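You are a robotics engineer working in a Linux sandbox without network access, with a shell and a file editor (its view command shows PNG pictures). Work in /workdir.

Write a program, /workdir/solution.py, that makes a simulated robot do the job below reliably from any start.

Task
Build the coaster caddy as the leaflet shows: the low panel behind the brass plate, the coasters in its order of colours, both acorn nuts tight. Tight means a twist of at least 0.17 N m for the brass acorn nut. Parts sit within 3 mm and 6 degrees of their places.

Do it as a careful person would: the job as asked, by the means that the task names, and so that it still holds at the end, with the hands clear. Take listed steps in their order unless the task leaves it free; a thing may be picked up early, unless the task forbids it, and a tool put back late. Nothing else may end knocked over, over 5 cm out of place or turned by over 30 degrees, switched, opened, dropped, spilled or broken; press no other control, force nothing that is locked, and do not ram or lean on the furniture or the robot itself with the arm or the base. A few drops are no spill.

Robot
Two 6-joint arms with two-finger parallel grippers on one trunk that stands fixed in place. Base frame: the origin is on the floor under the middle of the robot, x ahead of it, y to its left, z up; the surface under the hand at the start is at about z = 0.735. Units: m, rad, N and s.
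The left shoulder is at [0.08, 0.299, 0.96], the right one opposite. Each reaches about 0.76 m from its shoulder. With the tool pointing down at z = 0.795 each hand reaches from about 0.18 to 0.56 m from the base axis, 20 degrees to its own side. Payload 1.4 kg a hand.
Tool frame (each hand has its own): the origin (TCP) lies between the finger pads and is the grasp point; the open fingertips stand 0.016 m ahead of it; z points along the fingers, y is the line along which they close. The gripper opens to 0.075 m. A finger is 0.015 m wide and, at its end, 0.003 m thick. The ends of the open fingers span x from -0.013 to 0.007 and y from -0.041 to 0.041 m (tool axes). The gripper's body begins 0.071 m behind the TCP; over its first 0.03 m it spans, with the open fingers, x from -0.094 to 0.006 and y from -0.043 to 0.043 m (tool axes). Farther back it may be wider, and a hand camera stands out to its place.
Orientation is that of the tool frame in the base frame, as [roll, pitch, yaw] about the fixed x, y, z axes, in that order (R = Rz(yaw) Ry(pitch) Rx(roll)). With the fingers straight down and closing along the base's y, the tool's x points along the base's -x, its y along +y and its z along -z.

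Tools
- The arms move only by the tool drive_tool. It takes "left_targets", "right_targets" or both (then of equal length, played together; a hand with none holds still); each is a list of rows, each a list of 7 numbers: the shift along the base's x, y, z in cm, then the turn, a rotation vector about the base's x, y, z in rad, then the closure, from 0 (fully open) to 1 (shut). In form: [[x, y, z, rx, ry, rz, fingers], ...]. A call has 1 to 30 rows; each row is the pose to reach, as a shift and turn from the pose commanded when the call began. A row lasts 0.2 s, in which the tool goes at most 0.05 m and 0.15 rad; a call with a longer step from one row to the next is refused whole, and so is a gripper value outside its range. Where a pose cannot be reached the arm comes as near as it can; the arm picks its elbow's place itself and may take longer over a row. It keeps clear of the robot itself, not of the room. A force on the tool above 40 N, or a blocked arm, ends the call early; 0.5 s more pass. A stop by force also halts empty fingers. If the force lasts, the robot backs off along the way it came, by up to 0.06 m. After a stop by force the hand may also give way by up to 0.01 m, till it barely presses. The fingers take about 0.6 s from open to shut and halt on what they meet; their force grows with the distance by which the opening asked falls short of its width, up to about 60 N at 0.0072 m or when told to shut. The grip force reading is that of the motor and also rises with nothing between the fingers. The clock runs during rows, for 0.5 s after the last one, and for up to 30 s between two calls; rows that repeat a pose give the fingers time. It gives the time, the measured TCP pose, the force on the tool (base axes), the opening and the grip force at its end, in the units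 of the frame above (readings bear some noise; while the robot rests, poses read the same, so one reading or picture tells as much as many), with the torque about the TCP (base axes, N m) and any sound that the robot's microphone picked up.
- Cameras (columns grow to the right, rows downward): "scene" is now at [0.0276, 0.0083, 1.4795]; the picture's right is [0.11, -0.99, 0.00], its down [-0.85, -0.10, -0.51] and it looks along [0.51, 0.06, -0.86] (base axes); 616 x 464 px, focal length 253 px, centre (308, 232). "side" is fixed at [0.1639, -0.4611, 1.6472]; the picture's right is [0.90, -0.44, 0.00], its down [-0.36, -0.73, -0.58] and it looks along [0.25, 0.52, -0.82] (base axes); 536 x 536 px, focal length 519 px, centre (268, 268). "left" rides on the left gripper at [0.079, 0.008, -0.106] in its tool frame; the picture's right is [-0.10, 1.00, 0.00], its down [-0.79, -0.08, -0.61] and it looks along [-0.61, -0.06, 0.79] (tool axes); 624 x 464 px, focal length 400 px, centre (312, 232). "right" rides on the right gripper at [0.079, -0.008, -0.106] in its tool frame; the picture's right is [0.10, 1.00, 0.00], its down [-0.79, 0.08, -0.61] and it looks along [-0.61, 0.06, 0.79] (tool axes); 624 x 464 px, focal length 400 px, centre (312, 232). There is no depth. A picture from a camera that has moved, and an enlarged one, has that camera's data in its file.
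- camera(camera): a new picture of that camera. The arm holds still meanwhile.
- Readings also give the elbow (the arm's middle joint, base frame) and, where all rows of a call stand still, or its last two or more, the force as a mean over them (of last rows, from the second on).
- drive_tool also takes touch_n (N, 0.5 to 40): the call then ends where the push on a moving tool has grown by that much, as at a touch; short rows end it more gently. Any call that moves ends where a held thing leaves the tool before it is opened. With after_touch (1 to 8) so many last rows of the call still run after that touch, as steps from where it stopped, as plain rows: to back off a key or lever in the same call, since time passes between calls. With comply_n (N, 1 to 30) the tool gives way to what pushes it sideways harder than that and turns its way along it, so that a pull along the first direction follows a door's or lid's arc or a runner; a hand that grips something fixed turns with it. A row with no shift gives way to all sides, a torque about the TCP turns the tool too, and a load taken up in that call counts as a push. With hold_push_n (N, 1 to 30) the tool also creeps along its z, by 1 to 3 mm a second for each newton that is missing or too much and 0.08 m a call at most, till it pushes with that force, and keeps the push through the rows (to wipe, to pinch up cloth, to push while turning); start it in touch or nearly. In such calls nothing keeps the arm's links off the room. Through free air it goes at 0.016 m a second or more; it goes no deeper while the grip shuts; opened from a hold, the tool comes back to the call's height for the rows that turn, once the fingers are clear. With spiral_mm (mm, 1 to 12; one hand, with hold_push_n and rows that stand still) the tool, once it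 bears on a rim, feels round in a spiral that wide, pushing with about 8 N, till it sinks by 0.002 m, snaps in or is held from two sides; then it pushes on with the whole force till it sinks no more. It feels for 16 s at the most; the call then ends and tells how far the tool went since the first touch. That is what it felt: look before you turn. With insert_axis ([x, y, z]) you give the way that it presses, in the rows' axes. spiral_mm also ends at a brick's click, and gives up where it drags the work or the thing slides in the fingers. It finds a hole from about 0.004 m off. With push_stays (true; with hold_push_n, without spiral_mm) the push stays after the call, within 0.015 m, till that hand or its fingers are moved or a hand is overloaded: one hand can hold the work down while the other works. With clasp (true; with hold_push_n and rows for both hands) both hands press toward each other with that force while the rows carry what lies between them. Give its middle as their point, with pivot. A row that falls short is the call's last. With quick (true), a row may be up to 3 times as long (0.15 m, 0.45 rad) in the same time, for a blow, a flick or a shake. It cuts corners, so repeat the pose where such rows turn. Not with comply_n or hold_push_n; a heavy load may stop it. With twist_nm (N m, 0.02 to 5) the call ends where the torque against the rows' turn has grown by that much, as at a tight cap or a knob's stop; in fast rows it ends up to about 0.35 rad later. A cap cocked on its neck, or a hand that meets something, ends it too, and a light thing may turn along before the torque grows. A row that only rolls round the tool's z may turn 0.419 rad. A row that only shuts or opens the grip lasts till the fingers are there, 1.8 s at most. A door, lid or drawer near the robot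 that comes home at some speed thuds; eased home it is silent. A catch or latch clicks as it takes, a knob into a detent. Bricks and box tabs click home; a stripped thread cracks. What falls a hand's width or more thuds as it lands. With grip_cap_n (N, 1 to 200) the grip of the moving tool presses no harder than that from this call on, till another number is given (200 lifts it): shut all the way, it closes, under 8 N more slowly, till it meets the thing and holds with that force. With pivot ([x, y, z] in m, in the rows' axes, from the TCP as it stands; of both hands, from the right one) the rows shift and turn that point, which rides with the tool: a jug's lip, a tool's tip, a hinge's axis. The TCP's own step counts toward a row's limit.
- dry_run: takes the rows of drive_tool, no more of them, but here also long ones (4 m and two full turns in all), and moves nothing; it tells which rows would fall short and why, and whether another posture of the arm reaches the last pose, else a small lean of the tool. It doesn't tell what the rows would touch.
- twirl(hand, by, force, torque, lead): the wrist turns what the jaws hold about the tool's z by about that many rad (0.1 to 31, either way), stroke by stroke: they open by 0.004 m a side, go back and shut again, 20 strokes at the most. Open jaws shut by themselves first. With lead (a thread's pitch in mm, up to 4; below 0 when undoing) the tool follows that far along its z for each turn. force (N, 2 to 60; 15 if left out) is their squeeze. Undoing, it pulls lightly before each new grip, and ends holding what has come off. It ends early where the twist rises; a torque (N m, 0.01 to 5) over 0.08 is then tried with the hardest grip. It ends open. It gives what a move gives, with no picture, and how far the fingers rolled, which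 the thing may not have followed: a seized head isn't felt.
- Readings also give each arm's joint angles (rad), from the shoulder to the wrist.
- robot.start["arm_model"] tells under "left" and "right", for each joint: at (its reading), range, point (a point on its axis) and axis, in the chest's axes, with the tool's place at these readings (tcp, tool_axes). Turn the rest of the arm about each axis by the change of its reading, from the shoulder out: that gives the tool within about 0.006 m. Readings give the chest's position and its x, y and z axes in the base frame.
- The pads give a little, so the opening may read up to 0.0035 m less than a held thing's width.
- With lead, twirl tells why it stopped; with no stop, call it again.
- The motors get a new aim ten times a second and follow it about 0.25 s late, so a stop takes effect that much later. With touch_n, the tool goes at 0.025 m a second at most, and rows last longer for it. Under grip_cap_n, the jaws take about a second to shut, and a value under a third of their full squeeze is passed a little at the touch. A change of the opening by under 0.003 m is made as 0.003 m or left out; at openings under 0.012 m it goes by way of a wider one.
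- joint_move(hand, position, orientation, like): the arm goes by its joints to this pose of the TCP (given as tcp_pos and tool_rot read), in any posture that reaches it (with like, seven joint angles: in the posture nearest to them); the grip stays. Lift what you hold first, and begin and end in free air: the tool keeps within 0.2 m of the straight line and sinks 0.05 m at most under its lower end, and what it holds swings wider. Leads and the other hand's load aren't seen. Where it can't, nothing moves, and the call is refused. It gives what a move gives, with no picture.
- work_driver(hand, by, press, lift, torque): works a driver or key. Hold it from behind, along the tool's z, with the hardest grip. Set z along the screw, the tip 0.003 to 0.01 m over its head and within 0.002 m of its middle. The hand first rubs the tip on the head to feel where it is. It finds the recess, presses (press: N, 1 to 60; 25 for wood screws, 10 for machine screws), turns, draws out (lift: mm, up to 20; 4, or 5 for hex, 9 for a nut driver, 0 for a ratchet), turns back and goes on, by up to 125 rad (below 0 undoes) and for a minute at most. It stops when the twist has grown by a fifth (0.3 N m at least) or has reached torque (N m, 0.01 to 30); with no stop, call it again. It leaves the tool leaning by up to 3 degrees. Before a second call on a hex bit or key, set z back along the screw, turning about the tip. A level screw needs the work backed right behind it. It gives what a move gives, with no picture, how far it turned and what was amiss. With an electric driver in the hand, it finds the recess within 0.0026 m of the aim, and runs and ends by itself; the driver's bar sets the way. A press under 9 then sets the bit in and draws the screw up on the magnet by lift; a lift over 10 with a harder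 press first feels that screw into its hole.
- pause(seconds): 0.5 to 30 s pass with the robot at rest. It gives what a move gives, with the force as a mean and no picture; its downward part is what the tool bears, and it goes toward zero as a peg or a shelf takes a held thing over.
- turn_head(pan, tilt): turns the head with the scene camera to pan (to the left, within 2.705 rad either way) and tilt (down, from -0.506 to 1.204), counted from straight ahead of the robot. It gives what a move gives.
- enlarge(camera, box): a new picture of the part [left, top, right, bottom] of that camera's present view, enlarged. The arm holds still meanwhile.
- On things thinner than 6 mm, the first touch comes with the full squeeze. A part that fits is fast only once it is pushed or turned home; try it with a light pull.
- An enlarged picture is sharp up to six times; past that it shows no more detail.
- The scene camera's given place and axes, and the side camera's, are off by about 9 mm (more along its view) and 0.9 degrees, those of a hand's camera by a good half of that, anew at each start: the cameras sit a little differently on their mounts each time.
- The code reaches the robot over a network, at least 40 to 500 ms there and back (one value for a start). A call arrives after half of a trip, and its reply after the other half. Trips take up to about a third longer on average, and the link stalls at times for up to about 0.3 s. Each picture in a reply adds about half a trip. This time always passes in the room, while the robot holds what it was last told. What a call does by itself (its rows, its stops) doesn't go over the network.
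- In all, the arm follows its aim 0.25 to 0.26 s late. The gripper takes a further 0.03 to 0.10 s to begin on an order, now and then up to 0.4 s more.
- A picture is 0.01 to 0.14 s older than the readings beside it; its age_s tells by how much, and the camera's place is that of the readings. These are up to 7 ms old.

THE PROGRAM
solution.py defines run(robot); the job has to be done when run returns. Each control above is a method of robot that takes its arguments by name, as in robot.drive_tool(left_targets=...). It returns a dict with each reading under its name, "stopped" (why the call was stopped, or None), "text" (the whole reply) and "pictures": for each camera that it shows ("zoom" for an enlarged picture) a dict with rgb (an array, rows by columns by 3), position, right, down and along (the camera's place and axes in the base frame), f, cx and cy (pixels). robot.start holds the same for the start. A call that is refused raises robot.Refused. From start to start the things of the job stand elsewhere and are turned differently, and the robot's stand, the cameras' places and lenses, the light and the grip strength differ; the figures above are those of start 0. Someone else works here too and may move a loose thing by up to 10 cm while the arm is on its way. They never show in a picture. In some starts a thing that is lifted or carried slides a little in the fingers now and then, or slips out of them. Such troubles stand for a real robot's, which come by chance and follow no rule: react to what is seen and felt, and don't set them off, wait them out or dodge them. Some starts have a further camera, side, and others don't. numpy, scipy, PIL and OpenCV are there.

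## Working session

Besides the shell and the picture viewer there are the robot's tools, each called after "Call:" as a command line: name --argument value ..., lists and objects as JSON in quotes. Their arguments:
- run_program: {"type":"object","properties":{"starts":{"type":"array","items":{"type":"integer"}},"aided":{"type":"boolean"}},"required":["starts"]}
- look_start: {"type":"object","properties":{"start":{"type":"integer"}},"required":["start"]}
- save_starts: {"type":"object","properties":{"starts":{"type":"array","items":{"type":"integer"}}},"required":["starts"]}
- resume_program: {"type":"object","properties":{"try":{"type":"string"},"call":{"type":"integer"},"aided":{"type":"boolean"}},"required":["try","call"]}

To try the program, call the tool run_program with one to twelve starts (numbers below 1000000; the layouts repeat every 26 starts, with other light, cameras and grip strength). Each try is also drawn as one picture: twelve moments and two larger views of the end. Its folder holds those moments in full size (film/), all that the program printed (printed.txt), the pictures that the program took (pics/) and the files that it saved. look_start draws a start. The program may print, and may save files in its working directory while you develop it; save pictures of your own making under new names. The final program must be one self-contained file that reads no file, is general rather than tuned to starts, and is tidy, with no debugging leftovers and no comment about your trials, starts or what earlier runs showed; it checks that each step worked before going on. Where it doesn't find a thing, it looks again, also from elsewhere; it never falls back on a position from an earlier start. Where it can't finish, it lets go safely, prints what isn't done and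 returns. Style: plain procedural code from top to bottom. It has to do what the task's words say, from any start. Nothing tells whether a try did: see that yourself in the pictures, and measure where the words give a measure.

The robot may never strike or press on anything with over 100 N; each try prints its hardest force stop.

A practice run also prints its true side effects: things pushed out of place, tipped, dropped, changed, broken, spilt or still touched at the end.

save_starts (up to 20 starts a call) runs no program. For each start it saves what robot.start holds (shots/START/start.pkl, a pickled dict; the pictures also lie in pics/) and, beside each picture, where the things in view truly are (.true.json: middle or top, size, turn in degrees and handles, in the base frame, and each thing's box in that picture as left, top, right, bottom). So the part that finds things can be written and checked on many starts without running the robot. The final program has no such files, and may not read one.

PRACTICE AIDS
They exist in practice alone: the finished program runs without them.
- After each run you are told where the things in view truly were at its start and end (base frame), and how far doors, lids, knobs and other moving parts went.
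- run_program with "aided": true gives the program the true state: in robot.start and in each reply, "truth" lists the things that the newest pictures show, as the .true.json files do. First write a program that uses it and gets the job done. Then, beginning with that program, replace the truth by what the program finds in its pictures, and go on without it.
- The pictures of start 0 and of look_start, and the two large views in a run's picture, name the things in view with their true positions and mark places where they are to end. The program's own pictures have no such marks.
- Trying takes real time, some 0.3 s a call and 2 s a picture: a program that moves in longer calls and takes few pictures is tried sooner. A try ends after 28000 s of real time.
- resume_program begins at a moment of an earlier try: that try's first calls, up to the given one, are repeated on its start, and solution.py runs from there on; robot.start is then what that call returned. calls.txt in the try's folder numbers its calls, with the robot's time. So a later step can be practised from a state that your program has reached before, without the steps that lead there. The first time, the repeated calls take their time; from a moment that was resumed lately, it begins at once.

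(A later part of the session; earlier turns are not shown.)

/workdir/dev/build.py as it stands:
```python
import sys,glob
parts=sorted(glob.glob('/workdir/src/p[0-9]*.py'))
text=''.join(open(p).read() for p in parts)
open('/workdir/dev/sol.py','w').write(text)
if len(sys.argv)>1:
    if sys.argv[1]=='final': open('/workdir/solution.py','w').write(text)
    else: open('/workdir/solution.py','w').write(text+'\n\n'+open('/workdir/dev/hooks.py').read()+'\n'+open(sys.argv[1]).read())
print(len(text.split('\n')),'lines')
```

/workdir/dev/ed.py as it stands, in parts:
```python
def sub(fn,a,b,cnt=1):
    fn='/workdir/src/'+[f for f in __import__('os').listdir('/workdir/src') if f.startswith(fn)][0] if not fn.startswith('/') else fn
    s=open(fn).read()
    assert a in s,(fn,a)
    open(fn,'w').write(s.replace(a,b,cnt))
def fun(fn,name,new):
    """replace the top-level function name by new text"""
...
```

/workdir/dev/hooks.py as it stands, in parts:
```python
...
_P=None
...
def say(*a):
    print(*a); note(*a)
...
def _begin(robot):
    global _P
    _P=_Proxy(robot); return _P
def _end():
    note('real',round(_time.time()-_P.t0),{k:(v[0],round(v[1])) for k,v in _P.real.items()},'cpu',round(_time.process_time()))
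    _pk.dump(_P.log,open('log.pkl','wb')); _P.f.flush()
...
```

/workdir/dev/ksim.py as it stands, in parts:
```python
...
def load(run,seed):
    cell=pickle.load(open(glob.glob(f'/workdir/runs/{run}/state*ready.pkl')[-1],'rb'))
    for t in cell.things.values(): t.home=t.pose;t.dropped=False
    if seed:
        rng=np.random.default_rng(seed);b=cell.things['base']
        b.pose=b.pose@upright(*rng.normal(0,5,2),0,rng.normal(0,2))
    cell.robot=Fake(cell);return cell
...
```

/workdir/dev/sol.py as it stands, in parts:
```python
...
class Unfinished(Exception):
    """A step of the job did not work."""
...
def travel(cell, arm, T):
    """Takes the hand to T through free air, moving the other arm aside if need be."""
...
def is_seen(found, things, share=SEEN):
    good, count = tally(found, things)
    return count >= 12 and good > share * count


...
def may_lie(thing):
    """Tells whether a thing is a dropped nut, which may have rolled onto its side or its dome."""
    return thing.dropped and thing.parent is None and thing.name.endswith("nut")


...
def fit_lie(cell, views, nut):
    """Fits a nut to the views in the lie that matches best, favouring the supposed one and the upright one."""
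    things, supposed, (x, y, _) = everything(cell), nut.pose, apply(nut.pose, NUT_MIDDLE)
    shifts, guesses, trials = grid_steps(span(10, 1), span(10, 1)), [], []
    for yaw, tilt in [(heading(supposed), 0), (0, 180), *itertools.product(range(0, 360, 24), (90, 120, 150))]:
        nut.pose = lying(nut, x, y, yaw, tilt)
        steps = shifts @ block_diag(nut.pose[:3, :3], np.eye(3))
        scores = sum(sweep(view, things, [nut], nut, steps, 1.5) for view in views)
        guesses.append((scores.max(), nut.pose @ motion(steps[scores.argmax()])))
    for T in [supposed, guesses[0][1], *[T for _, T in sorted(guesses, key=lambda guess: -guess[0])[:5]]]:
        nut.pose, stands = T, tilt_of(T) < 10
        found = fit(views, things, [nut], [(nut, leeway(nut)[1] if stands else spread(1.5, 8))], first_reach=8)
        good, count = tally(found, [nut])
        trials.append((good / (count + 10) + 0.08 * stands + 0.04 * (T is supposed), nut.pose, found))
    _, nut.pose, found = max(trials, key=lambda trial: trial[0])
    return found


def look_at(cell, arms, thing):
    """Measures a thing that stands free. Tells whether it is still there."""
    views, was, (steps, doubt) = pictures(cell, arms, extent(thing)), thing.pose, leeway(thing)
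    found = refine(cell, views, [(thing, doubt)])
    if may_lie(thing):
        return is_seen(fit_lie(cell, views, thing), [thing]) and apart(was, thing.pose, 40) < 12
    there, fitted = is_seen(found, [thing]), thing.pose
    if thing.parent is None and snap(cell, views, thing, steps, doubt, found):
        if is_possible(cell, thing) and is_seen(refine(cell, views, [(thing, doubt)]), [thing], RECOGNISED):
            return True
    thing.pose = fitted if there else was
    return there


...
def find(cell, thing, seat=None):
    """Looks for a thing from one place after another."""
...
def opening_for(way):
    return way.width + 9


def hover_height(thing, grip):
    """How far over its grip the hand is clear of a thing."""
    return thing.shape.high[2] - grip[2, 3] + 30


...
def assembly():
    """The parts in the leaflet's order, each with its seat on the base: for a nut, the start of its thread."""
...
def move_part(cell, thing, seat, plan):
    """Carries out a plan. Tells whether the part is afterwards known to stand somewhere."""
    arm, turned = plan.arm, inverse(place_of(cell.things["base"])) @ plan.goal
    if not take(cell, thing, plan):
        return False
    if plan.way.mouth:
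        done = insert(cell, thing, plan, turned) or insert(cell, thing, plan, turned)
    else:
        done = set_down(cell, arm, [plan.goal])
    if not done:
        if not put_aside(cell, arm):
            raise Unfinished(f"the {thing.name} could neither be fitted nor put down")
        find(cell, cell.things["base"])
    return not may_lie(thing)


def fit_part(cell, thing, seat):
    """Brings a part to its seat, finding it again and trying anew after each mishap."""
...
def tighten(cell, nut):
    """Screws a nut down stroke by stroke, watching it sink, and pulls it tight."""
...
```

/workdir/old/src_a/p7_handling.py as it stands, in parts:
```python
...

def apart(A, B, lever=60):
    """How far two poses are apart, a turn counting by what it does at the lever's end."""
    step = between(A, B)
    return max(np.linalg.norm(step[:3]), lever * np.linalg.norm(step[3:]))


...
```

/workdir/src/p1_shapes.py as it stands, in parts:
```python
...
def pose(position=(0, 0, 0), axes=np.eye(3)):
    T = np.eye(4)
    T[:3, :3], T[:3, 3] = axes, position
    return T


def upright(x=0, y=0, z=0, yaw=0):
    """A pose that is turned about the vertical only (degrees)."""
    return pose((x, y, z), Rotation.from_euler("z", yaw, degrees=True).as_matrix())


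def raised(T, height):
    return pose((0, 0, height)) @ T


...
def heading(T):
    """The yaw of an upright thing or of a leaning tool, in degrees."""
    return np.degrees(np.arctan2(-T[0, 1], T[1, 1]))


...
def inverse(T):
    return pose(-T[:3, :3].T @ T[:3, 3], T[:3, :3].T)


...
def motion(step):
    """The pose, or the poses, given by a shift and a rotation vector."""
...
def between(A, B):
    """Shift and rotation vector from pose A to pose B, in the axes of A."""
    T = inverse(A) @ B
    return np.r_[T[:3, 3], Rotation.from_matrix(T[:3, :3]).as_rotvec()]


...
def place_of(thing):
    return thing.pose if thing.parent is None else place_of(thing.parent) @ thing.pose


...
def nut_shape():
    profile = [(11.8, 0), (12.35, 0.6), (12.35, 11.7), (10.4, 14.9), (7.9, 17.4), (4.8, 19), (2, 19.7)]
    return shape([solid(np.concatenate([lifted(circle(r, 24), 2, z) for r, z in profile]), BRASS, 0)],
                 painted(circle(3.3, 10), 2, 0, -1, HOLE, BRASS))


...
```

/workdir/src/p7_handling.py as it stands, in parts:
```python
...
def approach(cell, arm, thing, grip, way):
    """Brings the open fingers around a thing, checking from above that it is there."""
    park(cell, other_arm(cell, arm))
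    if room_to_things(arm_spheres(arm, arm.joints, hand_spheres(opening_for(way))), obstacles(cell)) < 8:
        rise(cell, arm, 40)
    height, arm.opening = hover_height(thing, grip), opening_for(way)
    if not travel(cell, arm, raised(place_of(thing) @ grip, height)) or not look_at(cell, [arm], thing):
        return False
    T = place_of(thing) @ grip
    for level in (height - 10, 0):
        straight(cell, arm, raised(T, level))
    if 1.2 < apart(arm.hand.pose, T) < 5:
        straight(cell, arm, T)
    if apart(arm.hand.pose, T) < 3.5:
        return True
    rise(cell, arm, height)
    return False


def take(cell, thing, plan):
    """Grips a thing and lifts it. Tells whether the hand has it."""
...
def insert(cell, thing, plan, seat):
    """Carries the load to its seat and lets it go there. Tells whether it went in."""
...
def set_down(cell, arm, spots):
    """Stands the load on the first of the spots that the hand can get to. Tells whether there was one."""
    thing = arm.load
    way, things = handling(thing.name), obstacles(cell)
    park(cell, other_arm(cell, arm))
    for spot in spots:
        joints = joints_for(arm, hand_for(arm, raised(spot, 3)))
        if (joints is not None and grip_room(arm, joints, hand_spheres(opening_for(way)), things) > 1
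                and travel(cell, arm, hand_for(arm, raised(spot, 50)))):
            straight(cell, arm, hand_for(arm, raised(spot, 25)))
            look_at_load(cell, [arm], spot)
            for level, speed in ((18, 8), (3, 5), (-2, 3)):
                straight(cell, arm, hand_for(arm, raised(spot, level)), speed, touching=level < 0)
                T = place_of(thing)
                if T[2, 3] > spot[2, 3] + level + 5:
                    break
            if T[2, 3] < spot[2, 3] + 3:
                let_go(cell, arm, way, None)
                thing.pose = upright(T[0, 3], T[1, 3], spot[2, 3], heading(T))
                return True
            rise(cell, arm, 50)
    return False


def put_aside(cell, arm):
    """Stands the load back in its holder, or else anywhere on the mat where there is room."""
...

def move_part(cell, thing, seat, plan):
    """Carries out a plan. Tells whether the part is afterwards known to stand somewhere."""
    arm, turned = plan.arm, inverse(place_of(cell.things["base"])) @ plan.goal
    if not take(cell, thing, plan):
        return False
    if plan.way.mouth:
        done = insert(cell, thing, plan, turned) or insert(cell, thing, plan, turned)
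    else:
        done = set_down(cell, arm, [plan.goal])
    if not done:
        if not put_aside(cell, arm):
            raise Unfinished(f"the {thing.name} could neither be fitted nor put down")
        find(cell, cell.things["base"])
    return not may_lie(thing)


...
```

```bash
cd /workdir; ls runs/019_start89 | head -40; ls /tmp/looks/019_start89 | tail -20; cat dev/t15.py; cat dev/tr.sh; dev/tr.sh 019_start89 428 475 200
```

```text
calls.txt
film
film.png
log.pkl
o_0034.jpg
o_0035.jpg
o_0036.jpg
o_0037.jpg
o_0040.jpg
o_0049.jpg
o_0053.jpg
o_0065.jpg
o_0071.jpg
o_0075.jpg
o_0083.jpg
o_0092.jpg
o_0101.jpg
o_0105.jpg
o_0117.jpg
o_0124.jpg
o_0128.jpg
o_0136.jpg
o_0145.jpg
o_0154.jpg
o_0161.jpg
o_0168.jpg
o_0171.jpg
o_0180.jpg
o_0184.jpg
o_0192.jpg
o_0198.jpg
o_0202.jpg
o_0211.jpg
o_0215.jpg
o_0222.jpg
o_0228.jpg
o_0233.jpg
o_0242.jpg
o_0246.jpg
o_0254.jpg
o_0481.jpg
o_0483.jpg
o_0484.jpg
o_0487.jpg
o_0489.jpg
o_0490.jpg
start.pkl
state_0037_ready.pkl
state_0071_right_end.pkl
state_0124_left_end.pkl
state_0198_tall_panel.pkl
state_0228_low_panel.pkl
state_0254_first_black_coaster.pkl
state_0281_second_black_coaster.pkl
state_0307_first_green_coaster.pkl
state_0333_second_green_coaster.pkl
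state_0358_first_burgundy_coaster.pkl
state_0383_second_burgundy_coaster.pkl
state_0430_handle.pkl
trace.txt
import sol as S
from sol import *
import pickle,glob,sys,time
np.set_printoptions(precision=1,suppress=True,linewidth=200)
def d(nut): return f'{apply(nut.pose,NUT_MIDDLE)} tilt {tilt_of(nut.pose):.0f} dir {np.degrees(np.arctan2(-nut.pose[1,2],-nut.pose[0,2])):.0f}'
def load(n):
    cell,views,loose,_,_=pickle.load(open(f'/tmp/looks/019_start89/l0{n}.pkl','rb'))
    for t in cell.things.values(): t.dropped=False
    nut=cell.things['right nut'];nut.dropped=True;nut.shape=nut_shape();return cell,views,nut
for n in (442,454,455,460,461,466,471,472):
    cell,views,nut=load(n);refine(cell,views);t=time.time()
    r=look_for(cell,nut,views[0],assembly()[nut.name]);print(n,r,d(nut),round(time.time()-t))
    if n==455: keep=nut.pose
    if n in (455,461):
        put(nut,upright(z=-100),None);cell.things['right nut']=nut
for n in (434,445,458,464,469,475,481,487):
  for st in (0,1)[:1+(n>450)]:
    cell,views,nut=load(n);S.pictures=lambda *a:views
    if st: nut.pose=keep
    r=look_at(cell,[cell.arms[1]],nut);print('look_at',n,st,r,d(nut))
t=time.time();cell,views,nut=load(455);nut.pose=keep
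p=plan_part(cell,nut,place_of(cell.things['base'])@assembly()[nut.name],[])
def hp(T): return f'yaw {heading(T):.0f} pitch {np.degrees(np.arctan2(T[:3,2]@[np.cos(np.radians(heading(T))),np.sin(np.radians(heading(T))),0],-T[2,2])):.0f}'
print(p.arm.name,hp(nut.pose@p.grip),'->',hp(p.goal@p.grip),p.goal[:3,3],tilt_of(p.goal),p.cost,p.room,time.time()-t)
#!/bin/bash
# tr.sh RUN FROM TO [width]
awk -v a=$2 -v b=$3 '{ if (match($0,/^\[[0-9]+\]/)) n=substr($0,2,RLENGTH-2)+0; else if (match($0,/^  #[0-9]+/)) n=substr($0,4,RLENGTH-3)+0; if (n>=a && n<=b) print }' /workdir/runs/$1/trace.txt | sed -E "s/\{'grip_cap_n': 200\}//; s/  +/ /g; s/\[ /[/g" | cut -c1-${4:-170}
[430] look board:245/0.95 base:178/0.31 handle:294/0.66 rel [-0.24 0.95 0.3 -0.26 -0.15 -0.48] base [0.09 0.1 0.13]
[430] INSERT handle True [-0.24 0.95 0.3 -0.26 -0.15 -0.48]
[430] FITTED handle 1.05
[430] PLAN right nut r at [-5. 2. 19.] yaw -20 pitch 25 goal [0. -94. 153.] 40 cost 0.70 room 7.3 drop 0
 #431 t794.2 l23 F[0.4, -1.1, 0.2] Mz0.03 gap 74.6 0.0 
 #432 t800.7 r28 F[-1.7, 1.2, 0.4] Mz0.01 gap 33.2 0.0 
[434] look board:183/0.79 base:0/0.00 right nut:55/0.84 rel base [0.09 0.1 0.13]
 #435 t803.7 r3 F[-0.1, 0.3, 0.6] Mz-0.01 gap 33.2 0.1 
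[435] -> err [0.18 -0.58 -1.05 -0.02 0.02 -0.28]
 #436 t805.1 r4 F[-0.4, -0.9, 1.1] Mz0.01 gap 33.2 0.1 
[436] -> err [-0. 0.7 0.81 0. 0.14 -0.03]
 #437 t806.5 r3 F[0.3, 0.6, 1.4] Mz-0.01 gap 23.4 60.2 
 #438 t808.0 r10 F[1.0, 0.7, -1.5] Mz0.0 gap 0.0 43.7 stopped in row 5 (right hand): the held thing left the tool; the commanded pose is now the measured one ['stopped in row 5 (right hand): the held 
 #439 t809.6 pause {'seconds': 1} F[1.0, 0.6, -0.1] Mz-0.05 gap 0.0 44.1 
 #440 t811.2 r5 F[-1.3, 0.7, -0.8] Mz-0.02 gap 0.0 43.4 
[440] -> err [0.61 0.61 1.33 0. 0.01 0.04]
 #441 t815.5 r18 F[1.9, 0.1, 0.8] Mz-0.01 gap 0.0 43.8 
[442] look board:174/0.94 base:0/0.00 rel base [0.09 0.1 0.13]
[442] LOOK_FOR right nut True [58.28 -325.48 -0. 0. -0.01 0.15] None
[442] PLAN right nut r at [-5. 0. 19.] yaw -0 pitch 25 goal [0. -94. 153.] 20 cost 0.70 room 7.3 drop 0
 #443 t821.8 r20 F[-0.4, -0.5, 0.3] Mz0.0 gap 34.0 0.2 
[445] look board:203/0.79 base:0/0.00 right nut:59/0.83 rel base [0.09 0.1 0.13]
 #446 t824.8 r3 F[-2.8, 0.0, 0.0] Mz0.03 gap 34.0 0.1 
[446] -> err [0.14 0.46 1.23 -0.01 -0.05 0.17]
 #447 t826.1 r4 F[-0.1, 0.0, 0.8] Mz0.01 gap 34.0 0.0 
[447] -> err [0.36 -0.14 -0.63 0.02 -0.04 0.18]
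 #448 t827.5 r3 F[-0.6, 0.2, 0.2] Mz0.01 gap 23.6 59.9 
 #449 t830.1 r10 F[0.0, 0.0, -2.0] Mz0.0 gap 23.6 60.4 
[449] -> err [1.9 0.24 3.35 0.23 0.51 -0.09]
[449] TAKE right nut True
 #450 t832.2 r13 F[0.3, -0.1, -1.4] Mz0.06 gap 0.0 46.3 stopped in row 8 (right hand): the held thing left the tool; the commanded pose is now the measured one ['heard: thud', 'stopped in row 8 (right
 #451 t833.8 pause {'seconds': 1} F[0.3, 0.0, 0.4] Mz0.01 gap 0.0 46.2 
 #452 t835.5 r6 F[-2.4, -0.2, -0.8] Mz0.0 gap 0.0 46.1 
[452] -> err [-0.77 -0.17 -1.37 -0.01 -0.17 -0.09]
 #453 t840.3 r20 F[1.3, -1.0, 1.1] Mz-0.02 gap 0.0 46.4 
[454] look board:174/0.93 base:0/0.00 rel [-25.47 -237.95 -152.26 -0.13 0.05 -19.98] base [0.09 0.1 0.13]
[454] LOOK_FOR right nut False [58.28 -325.48 -0. 0. -0.01 0.15] None
[455] look board:277/0.93 base:119/0.61 rel [-26.18 -238.13 -152.25 -0.13 0.05 -20.18] base [-0.44 0.31 0.33]
[455] LOOK_FOR right nut True [55.41 -205.52 -0. -0. -0. 0.13] None
[455] PLAN right nut r at [-1. -6. 18.] yaw 80 pitch 35 goal [0. -93. 153.] 0 cost 0.77 room 8.0 drop 0
 #456 t851.3 r23 F[-2.2, 0.4, 1.3] Mz0.03 gap 34.0 0.1 
[458] look board:285/0.84 base:142/0.80 right nut:35/0.26 rel base [-0.44 0.29 0.32]
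[458] TAKE right nut False
 #459 t858.8 r22 F[1.3, -1.9, 0.1] Mz0.02 gap 34.0 0.0 
[460] look board:193/0.92 base:104/0.75 rel base [-0.56 0.34 0.36]
[460] LOOK_FOR right nut False [55.41 -205.52 -0. -0. -0. 0.13] None
[461] look board:277/0.94 base:119/0.65 rel base [-0.57 0.36 0.37]
[461] LOOK_FOR right nut True [55.4 -205.49 -0. -0. -0. 0.11] None
[461] PLAN right nut r at [-1. -5. 19.] yaw 80 pitch 25 goal [-0. -93. 153.] -20 cost 1.11 room 5.9 drop 0
 #462 t870.0 r24 F[-1.3, 0.1, 0.3] Mz0.0 gap 34.0 0.1 
[464] look board:298/0.83 base:137/0.79 right nut:37/0.19 rel base [-0.43 0.26 0.28]
[464] TAKE right nut False
 #465 t877.6 r23 F[0.4, 0.0, 1.2] Mz-0.02 gap 34.0 0.1 
[466] look board:193/0.93 base:104/0.73 rel base [-0.56 0.32 0.32]
[466] LOOK_FOR right nut True [55.28 -205.48 -0. -0.01 -0. 0.07] None
[466] PLAN right nut r at [1. -5. 19.] yaw 100 pitch 25 goal [-0. -93. 153.] -20 cost 1.21 room 7.9 drop 0
 #467 t886.2 r25 F[-2.6, -0.3, 0.0] Mz0.02 gap 34.0 0.0 
[469] look board:288/0.86 base:132/0.76 right nut:39/0.21 rel base [-0.48 0.31 0.31]
[469] TAKE right nut False
 #470 t893.5 r24 F[1.5, -1.2, 2.3] Mz0.0 gap 34.0 0.2 
[471] look board:192/0.94 base:104/0.71 rel base [-0.73 0.42 0.4 ]
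[471] LOOK_FOR right nut False [55.28 -205.48 -0. -0.01 -0. 0.07] None
[472] look board:277/0.94 base:120/0.65 rel base [-0.69 0.38 0.37]
[472] LOOK_FOR right nut True [55.37 -205.47 -0. -0. -0. 0.05] None
[472] PLAN right nut r at [-1. -6. 18.] yaw 80 pitch 35 goal [-0. -93. 153.] 0 cost 1.77 room 8.0 drop 0
 #473 t916.4 r23 F[-0.5, 0.2, 1.6] Mz0.0 gap 34.0 0.1 
[475] look board:288/0.85 base:142/0.82 right nut:36/0.28 rel base [-0.5 0.31 0.29]
[475] TAKE right nut False
```

```bash
cd /workdir/dev; ls -t e*.py | head; grep -l load_state e*.py | head -3; f=$(grep -l load_state e*.py | xargs ls -t | head -1); echo $f; cat $f; sed -n 450,457p ../runs/019_start89/calls.txt | cut -c1-200; cat ed.py
```

```text
e1.py
e0.py
e6.py
e5.py
e4.py
e3.py
ed.py
e2.py
e1.py
e3.py
e4.py
e1.py
def wiggle(cell, arm, goal, size, top, low, rows=24):
    path=[]
    for k in range(rows):
        a=np.radians(67*(k//4)); s=size*(1,1,-1,-1)[k%4]
        path.append(hand_for(arm, raised(goal, top+(low-top)*k/(rows-1)) @ upright(s*np.cos(a), s*np.sin(a))))
    path+=[hand_for(arm, raised(goal, low))]*2
    return drive(cell, arm, [as_read(arm, joints_for(arm,T)) for T in path], touching=True)
class Done(Exception): pass
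def experiment(cell, arms, seat, plan):
    arm, thing = arms[0], arms[0].load
    rng=np.random.default_rng(1); first=arm.grip.pose
    backward = unit(arm.hand.pose[:3, 0] * (1, 1, 0))
    for trial in range(NT):
        kind=KINDS[trial%len(KINDS)]
        goal = raised(seat_of(cell, thing, seat), ROD_STEP - seat[2, 3]) @ upright(*rng.normal(0,.4,2))
        goal = pose(backward*kind[0])@goal
        straight(cell, arm, hand_for(arm, raised(goal, 3)), speed=3)
        true=raised(seat_of(cell, thing, seat), ROD_STEP - seat[2, 3])
        before=between(true,place_of(thing))
        if kind[1]: wiggle(cell,arm,goal,kind[1],2,-8)
        else: straight(cell, arm, hand_for(arm, raised(goal, -8)), speed=3, touching=True)
        after=between(true,place_of(thing))
        straight(cell, arm, hand_for(arm, raised(true, 6)), speed=3)
        look_at_load(cell, arms, true)
        g=deg(between(first,arm.grip.pose))
        say('TRIAL',kind,'at',before[:3].round(1),'->',after[:3].round(1),'PASS' if after[2]<-4 else 'block','pivot',g[4].round(1),'base',deg(between(np.eye(4),cell.things['base'].pose))[[0,1,5]].round(1))
        if abs(g[4])>1.5 and thing.name!='handle':
            arm.grip.pose=pose(arm.grip.pose[:3,3],first[:3,:3])
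            set_opening(cell,arm,0,grip_cap_n=10)
            straight(cell, arm, hand_for(arm, raised(true, 5)), speed=3)
            straight(cell, arm, hand_for(arm, raised(true, 5)), speed=3)
            set_opening(cell,arm,0,grip_cap_n=200)
            look_at_load(cell, arms, true)
            say('   realigned',deg(between(first,arm.grip.pose))[[0,2,4]].round(1))
    raise Done
KINDS=[(0,0),(1.5,0),(0,2),(0.7,3.5)];NT=28
def run(robot):
    robot=_begin(robot)
    cell=load_state(robot,'/workdir/runs/017_start86/state_0083_right_end.pkl')
    globals()['pass_step']=experiment
    try: fit_part(cell,cell.things['left end'],assembly()['left end'])
    except Done: pass
    except Exception: say(_tb.format_exc())
    _end()
450 832.2 s drive_tool
451 833.8 s pause
452 835.5 s drive_tool
453 840.3 s drive_tool
454 840.4 s enlarge
455 843.7 s enlarge
456 851.3 s drive_tool
457 851.4 s camera
def sub(fn,a,b,cnt=1):
    fn='/workdir/src/'+[f for f in __import__('os').listdir('/workdir/src') if f.startswith(fn)][0] if not fn.startswith('/') else fn
    s=open(fn).read()
    assert a in s,(fn,a)
    open(fn,'w').write(s.replace(a,b,cnt))
def fun(fn,name,new):
    """replace the top-level function name by new text"""
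    import re
    fn='/workdir/src/'+[f for f in __import__('os').listdir('/workdir/src') if f.startswith(fn)][0]
    s=open(fn).read()
    m=re.search(r'^def '+name+r'\(.*?(?=^\S(?<!\))|\Z)',s[:],re.S|re.M)
    i=s.index('def '+name+'(') if s.startswith('def '+name+'(') else s.index('\ndef '+name+'(')+1
    m=re.compile(r'\n\n\n(?=\S)').search(s,i)
    j=m.start()+1 if m else len(s)
    new=new.strip('\n')
    open(fn,'w').write(s[:i]+new+'\n'+s[j:] if new else s[:i-2]+s[j:])
```

```bash
cd /workdir/dev; python3 - <<'E'
from ed import *
sub('p7','"""Carries out a plan. Tells whether the part is afterwards known to stand somewhere."""','"""Carries out a plan. Tells whether it is afterwards known where and how the part stands."""')
E
cp /tmp/looks/019_start89/l0454.pkl /workdir/dev/l0454.pkl
cat > e7.py <<'E'
def run(robot):
    robot=_begin(robot);_P.n=453
    import __main__
    class U(_pk.Unpickler):
        def find_class(s,m,n):
            return globals()[n] if m in('sol','solution','__main__') else super().find_class(m,n)
    cell=U(open('/workdir/dev/l0454.pkl','rb')).load()[0]; cell.robot=robot
    for t in cell.things.values(): t.dropped=False
    for n in ('right nut','left nut'): cell.things[n].shape=nut_shape()
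    nut=cell.things['right nut'];nut.dropped=True;seats=assembly()
    try:
        find(cell,nut,seats[nut.name])
        fit_part(cell,nut,seats[nut.name])
        tighten(cell,nut)
    except Exception: say(_tb.format_exc())
    _end()
E
python3 build.py e7.py; export OMP_NUM_THREADS=1; python3 - <<'E'
import pickle
c=pickle.load(open('/workdir/dev/l0454.pkl','rb'))
print(len(c),[type(x) for x in c]); cell=c[0]
print(cell.robot, [(a.name,a.opening,a.gap,a.load) for a in cell.arms], cell.things['right nut'].pose[:3,3],cell.things['right nut'].parent)
E
```

```text
1879 lines
5 [<class 'types.SimpleNamespace'>, <class 'list'>, <class 'tuple'>, <class 'types.SimpleNamespace'>, <class 'numpy.ndarray'>]
None [('left', 75.0, 74.6, None), ('right', 0, 0.0, None)] [ 5.82765744e+01 -3.25479757e+02 -3.72789270e-03] None
```

Call:
resume_program --try "019_start89" --call 453

```text
start 89: the program ran to its end; ended at 1160 s after 107 calls; force stops 0; side effects: none; picture: runs/020_start89/film.png
truly, at the start (base frame, m): walnut caddy end middle [0.53, -0.213, 0.806], turned 90.0 degrees; walnut caddy end middle [0.53, -0.283, 0.806], turned 90.0 degrees; tall leather panel middle [0.455, 0.202, 0.776], turned -90.0 degrees; low leather panel middle [0.4, 0.202, 0.762], turned -90.0 degrees; small burgundy coaster middle [0.54, 0.181, 0.789], turned -90.0 degrees; small green coaster middle [0.54, 0.292, 0.789], turned -90.0 degrees; small black coaster middle [0.54, 0.107, 0.789], turned -90.0 degrees; small black coaster middle [0.54, 0.218, 0.789], turned -90.0 degrees; small green coaster middle [0.54, 0.144, 0.789], turned -90.0 degrees; small burgundy coaster middle [0.54, 0.255, 0.789], turned -90.0 degrees; caddy handle middle [0.41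, -0.253, 0.76], turned -90.0 degrees; brass acorn nut middle [0.485, -0.353, 0.754], turned -90.0 degrees; brass acorn nut middle [0.56, -0.369, 0.754], turned -70.0 degrees; brass letter y type middle [0.57, 0.438, 0.754], turned 87.0 degrees; brass star type middle [0.57, 0.497, 0.754], turned -86.0 degrees; brass letter h type middle [0.57, 0.378, 0.754], turned 0.0 degrees
truly, at the end (base frame, m): walnut caddy end middle [0.501, 0.051, 0.816], turned -90.0 degrees; walnut caddy end middle [0.499, -0.137, 0.816], turned 90.0 degrees; tall leather panel middle [0.55, -0.044, 0.786], turned -91.0 degrees; low leather panel middle [0.449, -0.044, 0.772], turned -90.0 degrees; small burgundy coaster middle [0.498, -0.108, 0.799], turned -90.0 degrees; small green coaster middle [0.499, -0.004, 0.799], turned -90.0 degrees; small black coaster middle [0.499, -0.056, 0.799], turned -90.0 degrees; small black coaster middle [0.499, -0.03, 0.799], turned -90.0 degrees; small green coaster middle [0.499, -0.082, 0.799], turned -90.0 degrees; small burgundy coaster middle [0.498, 0.022, 0.799], turned -90.0 degrees; caddy handle middle [0.5, -0.043, 0.885], turned -90.0 degrees; brass acorn nut middle [0.485, -0.353, 0.754], turned -90.0 degrees; brass acorn nut middle [0.379, -0.079, 0.754], turned 141.0 degrees; brass letter y type middle [0.57, 0.438, 0.754], turned 87.0 degrees; brass letter h type middle [0.57, 0.378, 0.754], turned 0.0 degrees; brass star type middle [0.57, 0.497, 0.754], turned -86.0 degrees
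Traceback (most recent call last):
  File "solution.py", line 2000, in run
    fit_part(cell,nut,seats[nut.name])
    ~~~~~~~~^^^^^^^^^^^^^^^^^^^^^^^^^^
  File "solution.py", line 1946, in w
    r=fn(*a,**k)
  File "solution.py", line 1742, in fit_part
    raise Unfinished(f"the {thing.name} did not go into its place")
<run_path>.Unfinished: the right nut did not go into its place
```

```bash
cd /workdir; ls runs/020_start89 | tr '\n' ' '; dev/tr.sh 020_start89 450 600 170 | grep -v -- '-> err'
```

```text
calls.txt film film.png log.pkl o_0454.jpg o_0457.jpg o_0467.jpg o_0475.jpg o_0478.jpg o_0480.jpg o_0484.jpg o_0493.jpg o_0501.jpg o_0504.jpg o_0506.jpg o_0509.jpg o_0511.jpg o_0514.jpg o_0522.jpg o_0526.jpg o_0529.jpg o_0533.jpg o_0536.jpg o_0540.jpg o_0543.jpg o_0546.jpg o_0548.jpg o_0551.jpg o_0553.jpg o_0557.jpg o_0560.jpg pics printed.txt solution.py trace.txt [454] look board:174/0.93 base:0/0.00 rel base [0.09 0.1 0.13]
[454] LIE [-15.14 -309.87 8.5 ] tilt 0 dir 147 15 1.0
[454] LIE [50.42 -202.6 11.83] tilt 158 dir -90 52 0.69
[454] LOOK_FOR right nut True [50.45 -205.79 19.7 -136.65 -83.82 -16.15] None
[454] PLAN right nut r at [6. 0. -1.] yaw -0 pitch -148 goal [-121. 66. 15.] -45 cost 1.81 room 4.3 drop 0
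 #455 t851.9 r23 F[-1.9, -0.3, 0.6] Mz0.01 gap 34.0 0.1 
[457] look board:262/0.84 base:87/0.62 right nut:93/0.56 rel base [-0.24 0.34 0.36]
[457] LIE [51.08 -202.9 11. ] tilt 158 dir -85 93 0.58
 #458 t857.2 r3 F[-1.6, 0.5, 0.2] Mz0.03 gap 34.0 0.1 
 #459 t859.2 r7 F[-1.8, -0.4, 0.7] Mz-0.01 gap 34.0 0.1 
 #460 t860.2 r2 F[0.8, 0.7, -1.1] Mz0.02 gap 34.0 0.0 
 #461 t861.6 r3 F[2.2, 1.2, 0.6] Mz0.0 gap 23.5 60.2 
 #462 t864.0 r9 F[-0.8, -0.9, -1.0] Mz-0.02 gap 23.5 60.1 
[462] TAKE right nut True
 #463 t871.8 r30 F[-3.2, -3.0, -2.7] Mz-0.01 gap 23.5 60.0 
 #464 t878.2 r29 F[-0.1, 0.3, -0.7] Mz0.04 gap 23.5 60.6 
 #465 t879.9 r5 F[-0.1, 0.0, 0.2] Mz-0.01 gap 23.5 59.9 
[467] look board:74/0.72 base:158/0.15 right nut:47/0.68 rel base [-0.39 0.05 0.31] grip [-0.96 0.05 -2.33 -0.01 0.07 -0. ]
 #468 t882.5 r2 F[-0.3, -0.2, 1.0] Mz-0.02 gap 23.5 60.4 
 #469 t884.0 r5 F[-0.6, -1.8, -0.5] Mz0.02 gap 23.5 60.3 
 #470 t885.2 r3 F[-1.7, -4.4, 3.1] Mz0.08 gap 23.5 59.7 
 #471 t886.4 r3 F[-0.4, -2.8, 2.9] Mz-0.02 gap 31.5 0.0 
 #472 t888.2 r6 F[-0.2, 3.0, -1.3] Mz-0.03 gap 31.5 0.1 
 #473 t895.0 r30 F[1.5, 0.8, 0.8] Mz0.01 gap 31.5 0.0 
 #474 t896.3 r3 F[0.8, -1.1, 0.2] Mz0.0 gap 31.5 0.2 
[475] look board:484/0.74 base:219/0.53 rel base [-0.09 0.15 0.15]
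[475] LIE [-123.45 64.98 23.75] tilt 0 dir -35 26 0.58
[475] LOOK_FOR right nut True [-123.45 64.98 15.25 -0.01 0. 134.87] None
[475] PLAN right nut r at [1. 5. 19.] yaw -100 pitch 25 goal [0. -94. 153.] 120 cost 0.70 room 7.3 drop 0
 #476 t906.8 r30 F[-0.7, -1.4, 0.4] Mz-0.01 gap 34.5 0.2 
[478] look board:342/0.92 base:64/0.86 right nut:44/0.16 rel base [-0.52 -0.31 -0.03]
[478] LIE [-116.58 64.25 12.35] tilt 88 dir 127 60 0.52
[478] TAKE right nut False
 #479 t918.0 r29 F[-0.4, 0.9, -0.3] Mz-0.02 gap 34.5 0.1 
[480] look board:489/0.74 base:219/0.55 rel base [-0.11 0.12 0.16]
[480] LIE [-116.23 64.26 11.24] tilt 89 dir 132 33 0.88
[480] LOOK_FOR right nut True [-121.96 70.54 11.15 98.51 -43.77 99.79] None
[480] PLAN right nut r at [11. 0. 11.] yaw -0 pitch -79 goal [-119. -36. 7.] 135 cost 0.95 room 5.2 drop 0
 #481 t930.2 r30 F[-1.0, -0.9, 0.7] Mz0.06 gap 34.5 0.1 
 #482 t931.5 r3 F[-1.0, -1.8, -0.1] Mz0.01 gap 34.5 0.0 
[484] look board:213/0.74 base:10/1.00 right nut:64/0.42 rel base [0.06 0.09 0.14]
[484] LIE [-116.76 63.91 12.91] tilt 91 dir 135 65 0.49
 #485 t936.0 r3 F[1.6, 1.8, -1.2] Mz-0.01 gap 34.5 0.1 
 #486 t937.6 r5 F[-0.5, -0.3, 0.4] Mz-0.02 gap 34.5 0.1 
 #487 t938.6 r2 F[0.1, 0.7, 0.4] Mz-0.01 gap 34.5 0.1 
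 #488 t939.9 r3 F[1.7, 0.6, 1.5] Mz-0.02 gap 23.3 60.4 
 #489 t942.8 r11 F[0.1, 0.2, -0.8] Mz0.01 gap 23.3 59.8 
[489] TAKE right nut True
 #490 t946.3 r14 F[0.0, 0.2, -0.6] Mz-0.01 gap 23.3 60.3 
 #491 t947.9 r5 F[0.4, -0.7, 0.5] Mz0.02 gap 23.3 59.9 
[493] look board:47/0.51 base:118/0.35 right nut:30/0.73 rel base [-0.45 -0.68 0.23] grip [0.53 0.04 1.1 -0.01 0.2 -0. ]
 #494 t950.5 r3 F[-0.3, -1.2, -0.8] Mz0.02 gap 23.3 60.0 
 #495 t952.1 r5 F[-0.5, -1.0, -0.8] Mz-0.03 gap 23.3 60.6 
 #496 t953.3 r3 F[-2.5, -0.8, 3.1] Mz-0.03 gap 23.3 59.7 
 #497 t954.4 r3 F[-0.1, -0.4, 0.7] Mz0.0 gap 31.4 0.0 
 #498 t956.0 r5 F[0.4, 1.8, -1.3] Mz0.01 gap 31.4 0.0 
 #499 t962.8 r30 F[-0.9, 1.4, -2.1] Mz0.01 gap 31.4 0.1 
 #500 t964.1 r3 F[1.5, 0.7, 0.4] Mz-0.05 gap 31.4 0.1 
[501] look board:256/0.84 base:219/0.60 rel base [-0.18 0.06 0.12]
[501] SNAP right nut [-124.71 -33.59 7.42 -0. 0. 135.03]
[501] LIE [-125.19 -32.93 12.8 ] tilt 81 dir 20 37 0.89
[501] LOOK_FOR right nut True [-117.32 -30.04 11.43 13.06 -80.08 18.08] None
[501] PLAN right nut r at [8. 0. 17.] yaw -0 pitch -41 goal [-115. -40. 0.] 135 cost 0.40 room 7.7 drop 0
 #502 t972.3 r23 F[0.9, -0.1, 1.4] Mz0.03 gap 34.3 0.1 
[504] look board:260/0.75 base:177/0.61 right nut:23/0.74 rel base [-0.35 -0.07 0.1 ]
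[504] LIE [-120.35 -33.62 8.5 ] tilt 0 dir -39 41 1.0
[504] TAKE right nut False
 #505 t980.5 r22 F[-0.2, 0.3, -0.2] Mz0.0 gap 34.3 0.1 
[506] look board:260/0.84 base:219/0.54 rel base [-0.17 0.04 0.15]
[506] LIE [-125.35 -32.42 13.18] tilt 81 dir 2 34 0.94
[506] LOOK_FOR right nut True [-116.95 -32.12 11.9 1.62 -81.35 1.56] None
[506] PLAN right nut r at [6. 0. 18.] yaw -0 pitch -31 goal [-115. -40. 0.] 135 cost 0.43 room 7.7 drop 0
 #507 t988.6 r23 F[0.8, 0.1, 0.9] Mz0.0 gap 34.3 0.0 
[509] look board:157/0.81 base:171/0.58 right nut:21/0.38 rel base [-0.08 0.02 0.28]
[509] LIE [-120.65 -33.49 8.51] tilt 0 dir -8 37 0.81
[509] TAKE right nut False
 #510 t997.1 r22 F[0.2, 0.5, -1.3] Mz-0.04 gap 34.3 0.0 
[511] look board:260/0.84 base:219/0.56 rel base [-0.18 0.03 0.15]
[511] LIE [-120.96 -33.28 8.51] tilt 0 dir 9 26 0.85
[511] LOOK_FOR right nut True [-120.96 -33.28 0.01 0. -0.02 2.1 ] None
[511] PLAN right nut r at [-5. 0. 19.] yaw -0 pitch 25 goal [0. -94. 153.] 20 cost 0.72 room 7.4 drop 0
 #512 t1006.4 r24 F[0.3, 0.9, 0.4] Mz0.02 gap 34.3 0.1 
[514] look board:222/0.97 base:169/0.66 right nut:49/0.88 rel base [-0.38 -0.22 0.06]
[514] LIE [-120.23 -33.44 8.52] tilt 0 dir -9 49 0.88
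 #515 t1011.9 r3 F[0.8, -0.3, -0.2] Mz0.04 gap 34.3 0.1 
 #516 t1013.3 r4 F[0.3, 0.0, 0.7] Mz0.0 gap 34.3 0.0 
 #517 t1014.7 r3 F[-0.9, 0.6, 2.7] Mz0.02 gap 23.8 59.7 
 #518 t1016.4 r10 F[-0.7, -0.8, -1.1] Mz-0.01 gap 0.0 42.5 stopped in row 7 (right hand): the held thing left the tool; the commanded pose is now the measured one ['stopp
 #519 t1018.0 pause {'seconds': 1} F[0.3, -0.4, -0.6] Mz-0.03 gap 0.0 42.2 
 #520 t1019.8 r6 F[-0.2, -0.6, -0.8] Mz0.04 gap 0.0 42.3 
 #521 t1025.1 r22 F[0.7, 0.1, -0.8] Mz-0.01 gap 0.0 42.4 
[522] look board:260/0.84 base:219/0.54 rel base [-0.2 0.02 0.15]
[522] LIE [-125.98 -35.89 13.07] tilt 81 dir 18 36 0.89
[522] LOOK_FOR right nut True [-118.02 -33.26 11.68 12.7 -79.87 15.33] None
[522] PLAN right nut l at [6. 0. 18.] yaw -0 pitch -31 goal [-115. 60. 0.] -135 cost 0.58 room 7.7 drop 0
 #523 t1035.8 l30 F[-0.1, -1.1, -0.7] Mz0.02 gap 33.5 0.0 
 #524 t1036.9 l2 F[0.5, -0.7, 0.0] Mz0.01 gap 33.5 0.0 
[526] look board:141/0.79 base:147/0.45 right nut:16/0.62 rel base [-0.08 -0.05 0.16]
[526] LIE [-121.51 -36.69 8.51] tilt 0 dir -36 31 0.97
[526] TAKE right nut False
 #527 t1047.3 l30 F[-0.5, -0.8, -1.4] Mz0.01 gap 33.5 0.1 
 #528 t1048.7 l4 F[0.7, 0.2, 0.9] Mz0.02 gap 33.5 0.1 
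[529] look board:253/0.86 base:218/0.57 rel base [-0.14 0.03 0.14]
[529] LIE [-125.98 -35.9 13.11] tilt 80 dir 21 36 0.92
[529] LOOK_FOR right nut True [-118.16 -32.94 11.59 14.49 -78.77 17.25] None
[529] PLAN right nut l at [7. 0. 17.] yaw -0 pitch -40 goal [-115. 60. 0.] -135 cost 0.61 room 7.7 drop 0
 #530 t1059.3 l30 F[-1.5, 2.5, 1.3] Mz0.03 gap 33.5 0.1 
 #531 t1060.9 l5 F[0.0, 0.6, 0.1] Mz-0.01 gap 33.5 0.1 
[533] look board:210/0.78 base:113/0.60 right nut:24/0.46 rel base [-0.34 -0.06 0.05]
[533] LIE [-121.1 -36.49 8.52] tilt 0 dir 22 36 0.92
[533] TAKE right nut False
 #534 t1072.2 l30 F[1.2, 0.4, 0.1] Mz0.03 gap 33.5 0.1 
 #535 t1073.7 l4 F[1.0, 0.0, 1.4] Mz-0.01 gap 33.5 0.1 
[536] look board:249/0.87 base:219/0.53 rel base [-0.18 0.02 0.14]
[536] LIE [-125.93 -36.08 13.03] tilt 80 dir 25 37 0.86
[536] LOOK_FOR right nut True [-118.33 -32.57 11.56 18.13 -78.42 19.64] None
[536] PLAN right nut l at [7. -0. 17.] yaw 180 pitch 40 goal [-115. 60. 0.] -135 cost 0.71 room 7.7 drop 0
 #537 t1084.0 l30 F[-2.6, 1.7, 1.0] Mz0.01 gap 33.5 0.0 
 #538 t1086.4 l9 F[1.0, -0.9, -0.5] Mz0.02 gap 33.5 0.1 
[540] look board:58/0.93 base:152/0.55 right nut:54/0.31 rel base [-0.3 0.05 0.12]
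[540] LIE [-122.01 -36.76 8.5 ] tilt 0 dir -9 26 0.65
[540] TAKE right nut False
 #541 t1096.6 l30 F[1.7, 0.0, 1.7] Mz0.02 gap 33.5 0.0 
 #542 t1098.8 l8 F[1.0, -0.4, 0.5] Mz0.0 gap 33.5 0.0 
[543] look board:249/0.87 base:218/0.62 rel base [-0.2 0.03 0.14]
[543] LIE [-125.96 -35.59 12.74] tilt 82 dir 3 34 0.91
[543] LOOK_FOR right nut True [-117.56 -35.21 11.5 2.3 -81.56 1.56] None
[543] PLAN right nut r at [8. 0. 17.] yaw -0 pitch -42 goal [-115. -40. 0.] 135 cost 1.43 room 7.7 drop 0
 #544 t1107.1 r23 F[0.1, -0.7, -0.2] Mz0.04 gap 34.0 0.0 
[546] look board:227/0.91 base:153/0.52 right nut:25/0.84 rel base [-0.43 -0.13 0.16]
[546] LIE [-121.09 -36.73 8.51] tilt 0 dir -84 41 1.0
[546] TAKE right nut False
 #547 t1116.1 r22 F[0.8, -0.4, -0.4] Mz-0.01 gap 34.0 0.0 
[548] look board:249/0.86 base:219/0.54 rel base [-0.2 0.01 0.15]
[548] LIE [-125.98 -36.14 13.06] tilt 80 dir 25 37 0.92
[548] LOOK_FOR right nut True [-118.4 -32.6 11.52 18.17 -77.93 19.78] None
[548] PLAN right nut r at [6. 0. 19.] yaw -0 pitch -30 goal [-115. -40. 0.] 135 cost 1.39 room 7.7 drop 0
 #549 t1126.7 r23 F[0.0, -0.7, 0.5] Mz0.01 gap 34.0 0.0 
[551] look board:158/0.72 base:179/0.59 right nut:16/0.62 rel base [-0.17 -0.03 0.19]
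[551] LIE [-121.52 -36.9 8.51] tilt 0 dir 123 36 0.81
[551] TAKE right nut False
 #552 t1137.5 r22 F[1.3, -0.9, 0.7] Mz0.04 gap 34.0 0.0 
[553] look board:253/0.87 base:218/0.61 rel base [-0.14 0.02 0.15]
[553] LIE [-125.75 -34.7 13.11] tilt 80 dir -49 36 0.92
[553] LOOK_FOR right nut True [-120.32 -41.04 11.56 -34.32 -74.11 -40.81] None
[553] PLAN right nut r at [7. -0. 17.] yaw 180 pitch 40 goal [-115. -40. 0.] 135 cost 0.53 room 7.7 drop 0
 #554 t1147.7 r30 F[0.6, 0.9, 0.4] Mz-0.02 gap 34.0 0.0 
 #555 t1148.9 r3 F[-1.1, -1.1, 0.4] Mz-0.02 gap 34.0 0.1 
[557] look board:41/0.63 base:94/0.37 right nut:42/0.29 rel base [-0.51 -0.74 0.21]
[557] LIE [-121.83 -35.82 8.5 ] tilt 0 dir -52 16 0.62
[557] TAKE right nut False
 #558 t1159.0 r30 F[0.3, 0.6, -1.2] Mz0.02 gap 34.0 0.1 
 #559 t1160.1 r2 F[0.7, 0.9, 0.2] Mz-0.01 gap 34.0 0.2 
[560] look board:256/0.86 base:218/0.54 rel base [-0.2 0. 0.13]
[560] LIE [-126. -36.2 13.14] tilt 79 dir 25 37 0.86
[560] LOOK_FOR right nut True [-118.4 -32.71 11.57 17.37 -77.94 20.17] None
[560] Traceback (most recent call last):
 File "solution.py", line 2000, in run
 fit_part(cell,nut,seats[nut.name])
 ~~~~~~~~^^^^^^^^^^^^^^^^^^^^^^^^^^
 File "solution.py", line 1946, in w
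 r=fn(*a,**k)
 File "solution.py", line 1742, in fit_part
 raise Unfinished(f"the {thing.name} did not go into its place")
<run_path>.Unfinished: the right nut did not go into its place

[560] real 578 {'enlarge': (27, 28), 'drive_tool': (65, 425), 'camera': (14, 19), 'pause': (1, 2)} cpu 106
```

```bash
cd /workdir/dev; python3 - <<'E'
from ed import *
sub('p5','''    _, nut.pose, found = max(trials, key=lambda trial: trial[0])
    return found
''','''    _, best, found = max(trials, key=lambda trial: trial[0])
    nut.pose = min((best @ upright(yaw=turn) for turn in range(0, 360, 3)), key=lambda T: angle_between(T, supposed))
    return found
''')
sub('p5','''        return is_seen(fit_lie(cell, views, thing), [thing]) and apart(was, thing.pose, 40) < 12
''','''        return is_seen(fit_lie(cell, views, thing), [thing])
''')
sub('p1','''def apart(A, B, lever=60):''','''def angle_between(A, B):
    return np.degrees(np.linalg.norm(between(A, B)[3:]))


def apart(A, B, lever=60):''')
sub('p7','''    height, arm.opening = hover_height(thing, grip), opening_for(way)
    if not travel(cell, arm, raised(place_of(thing) @ grip, height)) or not look_at(cell, [arm], thing):
        return False
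    T = place_of(thing) @ grip
''','''    height, planned, arm.opening = hover_height(thing, grip), place_of(thing) @ grip, opening_for(way)
    if not (travel(cell, arm, raised(planned, height)) and look_at(cell, [arm], thing)):
        return False
    T = place_of(thing) @ grip
    if angle_between(planned, T) > 17:
        return False
''')
sub('p7','''                thing.pose = upright(T[0, 3], T[1, 3], spot[2, 3], heading(T))
''','''                thing.pose = spot @ motion(between(spot, T) * (1, 1, 0, 0, 0, 1))
''')
fun('p7','move_part','''def move_part(cell, thing, seat, plan):
    """Carries out a plan. Tells whether it is afterwards known where and how the part stands."""
    arm, turned = plan.arm, inverse(place_of(cell.things["base"])) @ plan.goal
    taken = take(cell, thing, plan)
    if taken and plan.way.mouth:
        insert(cell, thing, plan, turned) or insert(cell, thing, plan, turned)
    elif taken:
        set_down(cell, arm, [plan.goal])
    if arm.load:
        if not put_aside(cell, arm):
            raise Unfinished(f"the {thing.name} could neither be fitted nor put down")
        find(cell, cell.things["base"])
    return look_at(cell, [arm], thing) if may_lie(thing) else taken
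''')
E
sed -n '/^def move_part/,/^def fit_part/p' ../src/p7_handling.py
```

```text
def move_part(cell, thing, seat, plan):
    """Carries out a plan. Tells whether it is afterwards known where and how the part stands."""
    arm, turned = plan.arm, inverse(place_of(cell.things["base"])) @ plan.goal
    taken = take(cell, thing, plan)
    if taken and plan.way.mouth:
        insert(cell, thing, plan, turned) or insert(cell, thing, plan, turned)
    elif taken:
        set_down(cell, arm, [plan.goal])
    if arm.load:
        if not put_aside(cell, arm):
            raise Unfinished(f"the {thing.name} could neither be fitted nor put down")
        find(cell, cell.things["base"])
    return look_at(cell, [arm], thing) if may_lie(thing) else taken


def fit_part(cell, thing, seat):
```

```bash
cd /workdir/dev; python3 - <<'E'
from ed import *
sub('p7','''    if taken and plan.way.mouth:
        insert(cell, thing, plan, turned) or insert(cell, thing, plan, turned)
    elif taken:
        set_down(cell, arm, [plan.goal])
''','''    if taken and not plan.way.mouth:
        set_down(cell, arm, [plan.goal])
    elif taken and not insert(cell, thing, plan, turned):
        insert(cell, thing, plan, turned)
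''')
E
python3 build.py e7.py; export OMP_NUM_THREADS=1; time python3 ksim.py 91 0 2>&1 | tail -5
```

```text
1885 lines
== 91 stand [-497.2   35.2 -744. ] nuts [array([  -0.1, -316. ,   -0. ]), array([  50., -310.,   -0.])]
total 1136
real	1m0.614s
user	1m0.074s
sys	0m0.403s
```

Call:
resume_program --try "019_start89" --call 453

```text
start 89: the program ran to its end; ended at 1319 s after 170 calls; force stops 0; side effects: none; picture: runs/021_start89/film.png
truly, at the start (base frame, m): walnut caddy end middle [0.53, -0.213, 0.806], turned 90.0 degrees; walnut caddy end middle [0.53, -0.283, 0.806], turned 90.0 degrees; tall leather panel middle [0.455, 0.202, 0.776], turned -90.0 degrees; low leather panel middle [0.4, 0.202, 0.762], turned -90.0 degrees; small burgundy coaster middle [0.54, 0.181, 0.789], turned -90.0 degrees; small green coaster middle [0.54, 0.292, 0.789], turned -90.0 degrees; small black coaster middle [0.54, 0.107, 0.789], turned -90.0 degrees; small black coaster middle [0.54, 0.218, 0.789], turned -90.0 degrees; small green coaster middle [0.54, 0.144, 0.789], turned -90.0 degrees; small burgundy coaster middle [0.54, 0.255, 0.789], turned -90.0 degrees; caddy handle middle [0.41, -0.253, 0.76], turned -90.0 degrees; brass acorn nut middle [0.485, -0.353, 0.754], turned -90.0 degrees; brass acorn nut middle [0.56, -0.369, 0.754], turned -70.0 degrees; brass letter y type middle [0.57, 0.438, 0.754], turned 87.0 degrees; brass star type middle [0.57, 0.497, 0.754], turned -86.0 degrees; brass letter h type middle [0.57, 0.378, 0.754], turned 0.0 degrees
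truly, at the end (base frame, m): walnut caddy end middle [0.502, 0.05, 0.816], turned -89.0 degrees; walnut caddy end middle [0.505, -0.137, 0.816], turned 90.0 degrees; tall leather panel middle [0.554, -0.043, 0.786], turned -90.0 degrees; low leather panel middle [0.453, -0.045, 0.772], turned -89.0 degrees; small burgundy coaster middle [0.504, -0.108, 0.799], turned -89.0 degrees; small green coaster middle [0.503, -0.005, 0.799], turned -89.0 degrees; small black coaster middle [0.504, -0.056, 0.799], turned -89.0 degrees; small black coaster middle [0.503, -0.03, 0.799], turned -89.0 degrees; small green coaster middle [0.504, -0.082, 0.799], turned -89.0 degrees; small burgundy coaster middle [0.502, 0.022, 0.799], turned -89.0 degrees; caddy handle middle [0.504, -0.043, 0.885], turned -89.0 degrees; brass acorn nut middle [0.485, -0.353, 0.754], turned -90.0 degrees; brass acorn nut middle [0.504, -0.137, 0.901], turned 83.0 degrees; caddy base middle [0.503, -0.043, 0.822], turned -89.0 degrees; caddy project board middle [0.5, -0.043, 0.752], turned -90.0 degrees; caddy leaflet middle [0.839, -0.078, 0.868], turned -87.0 degrees
```

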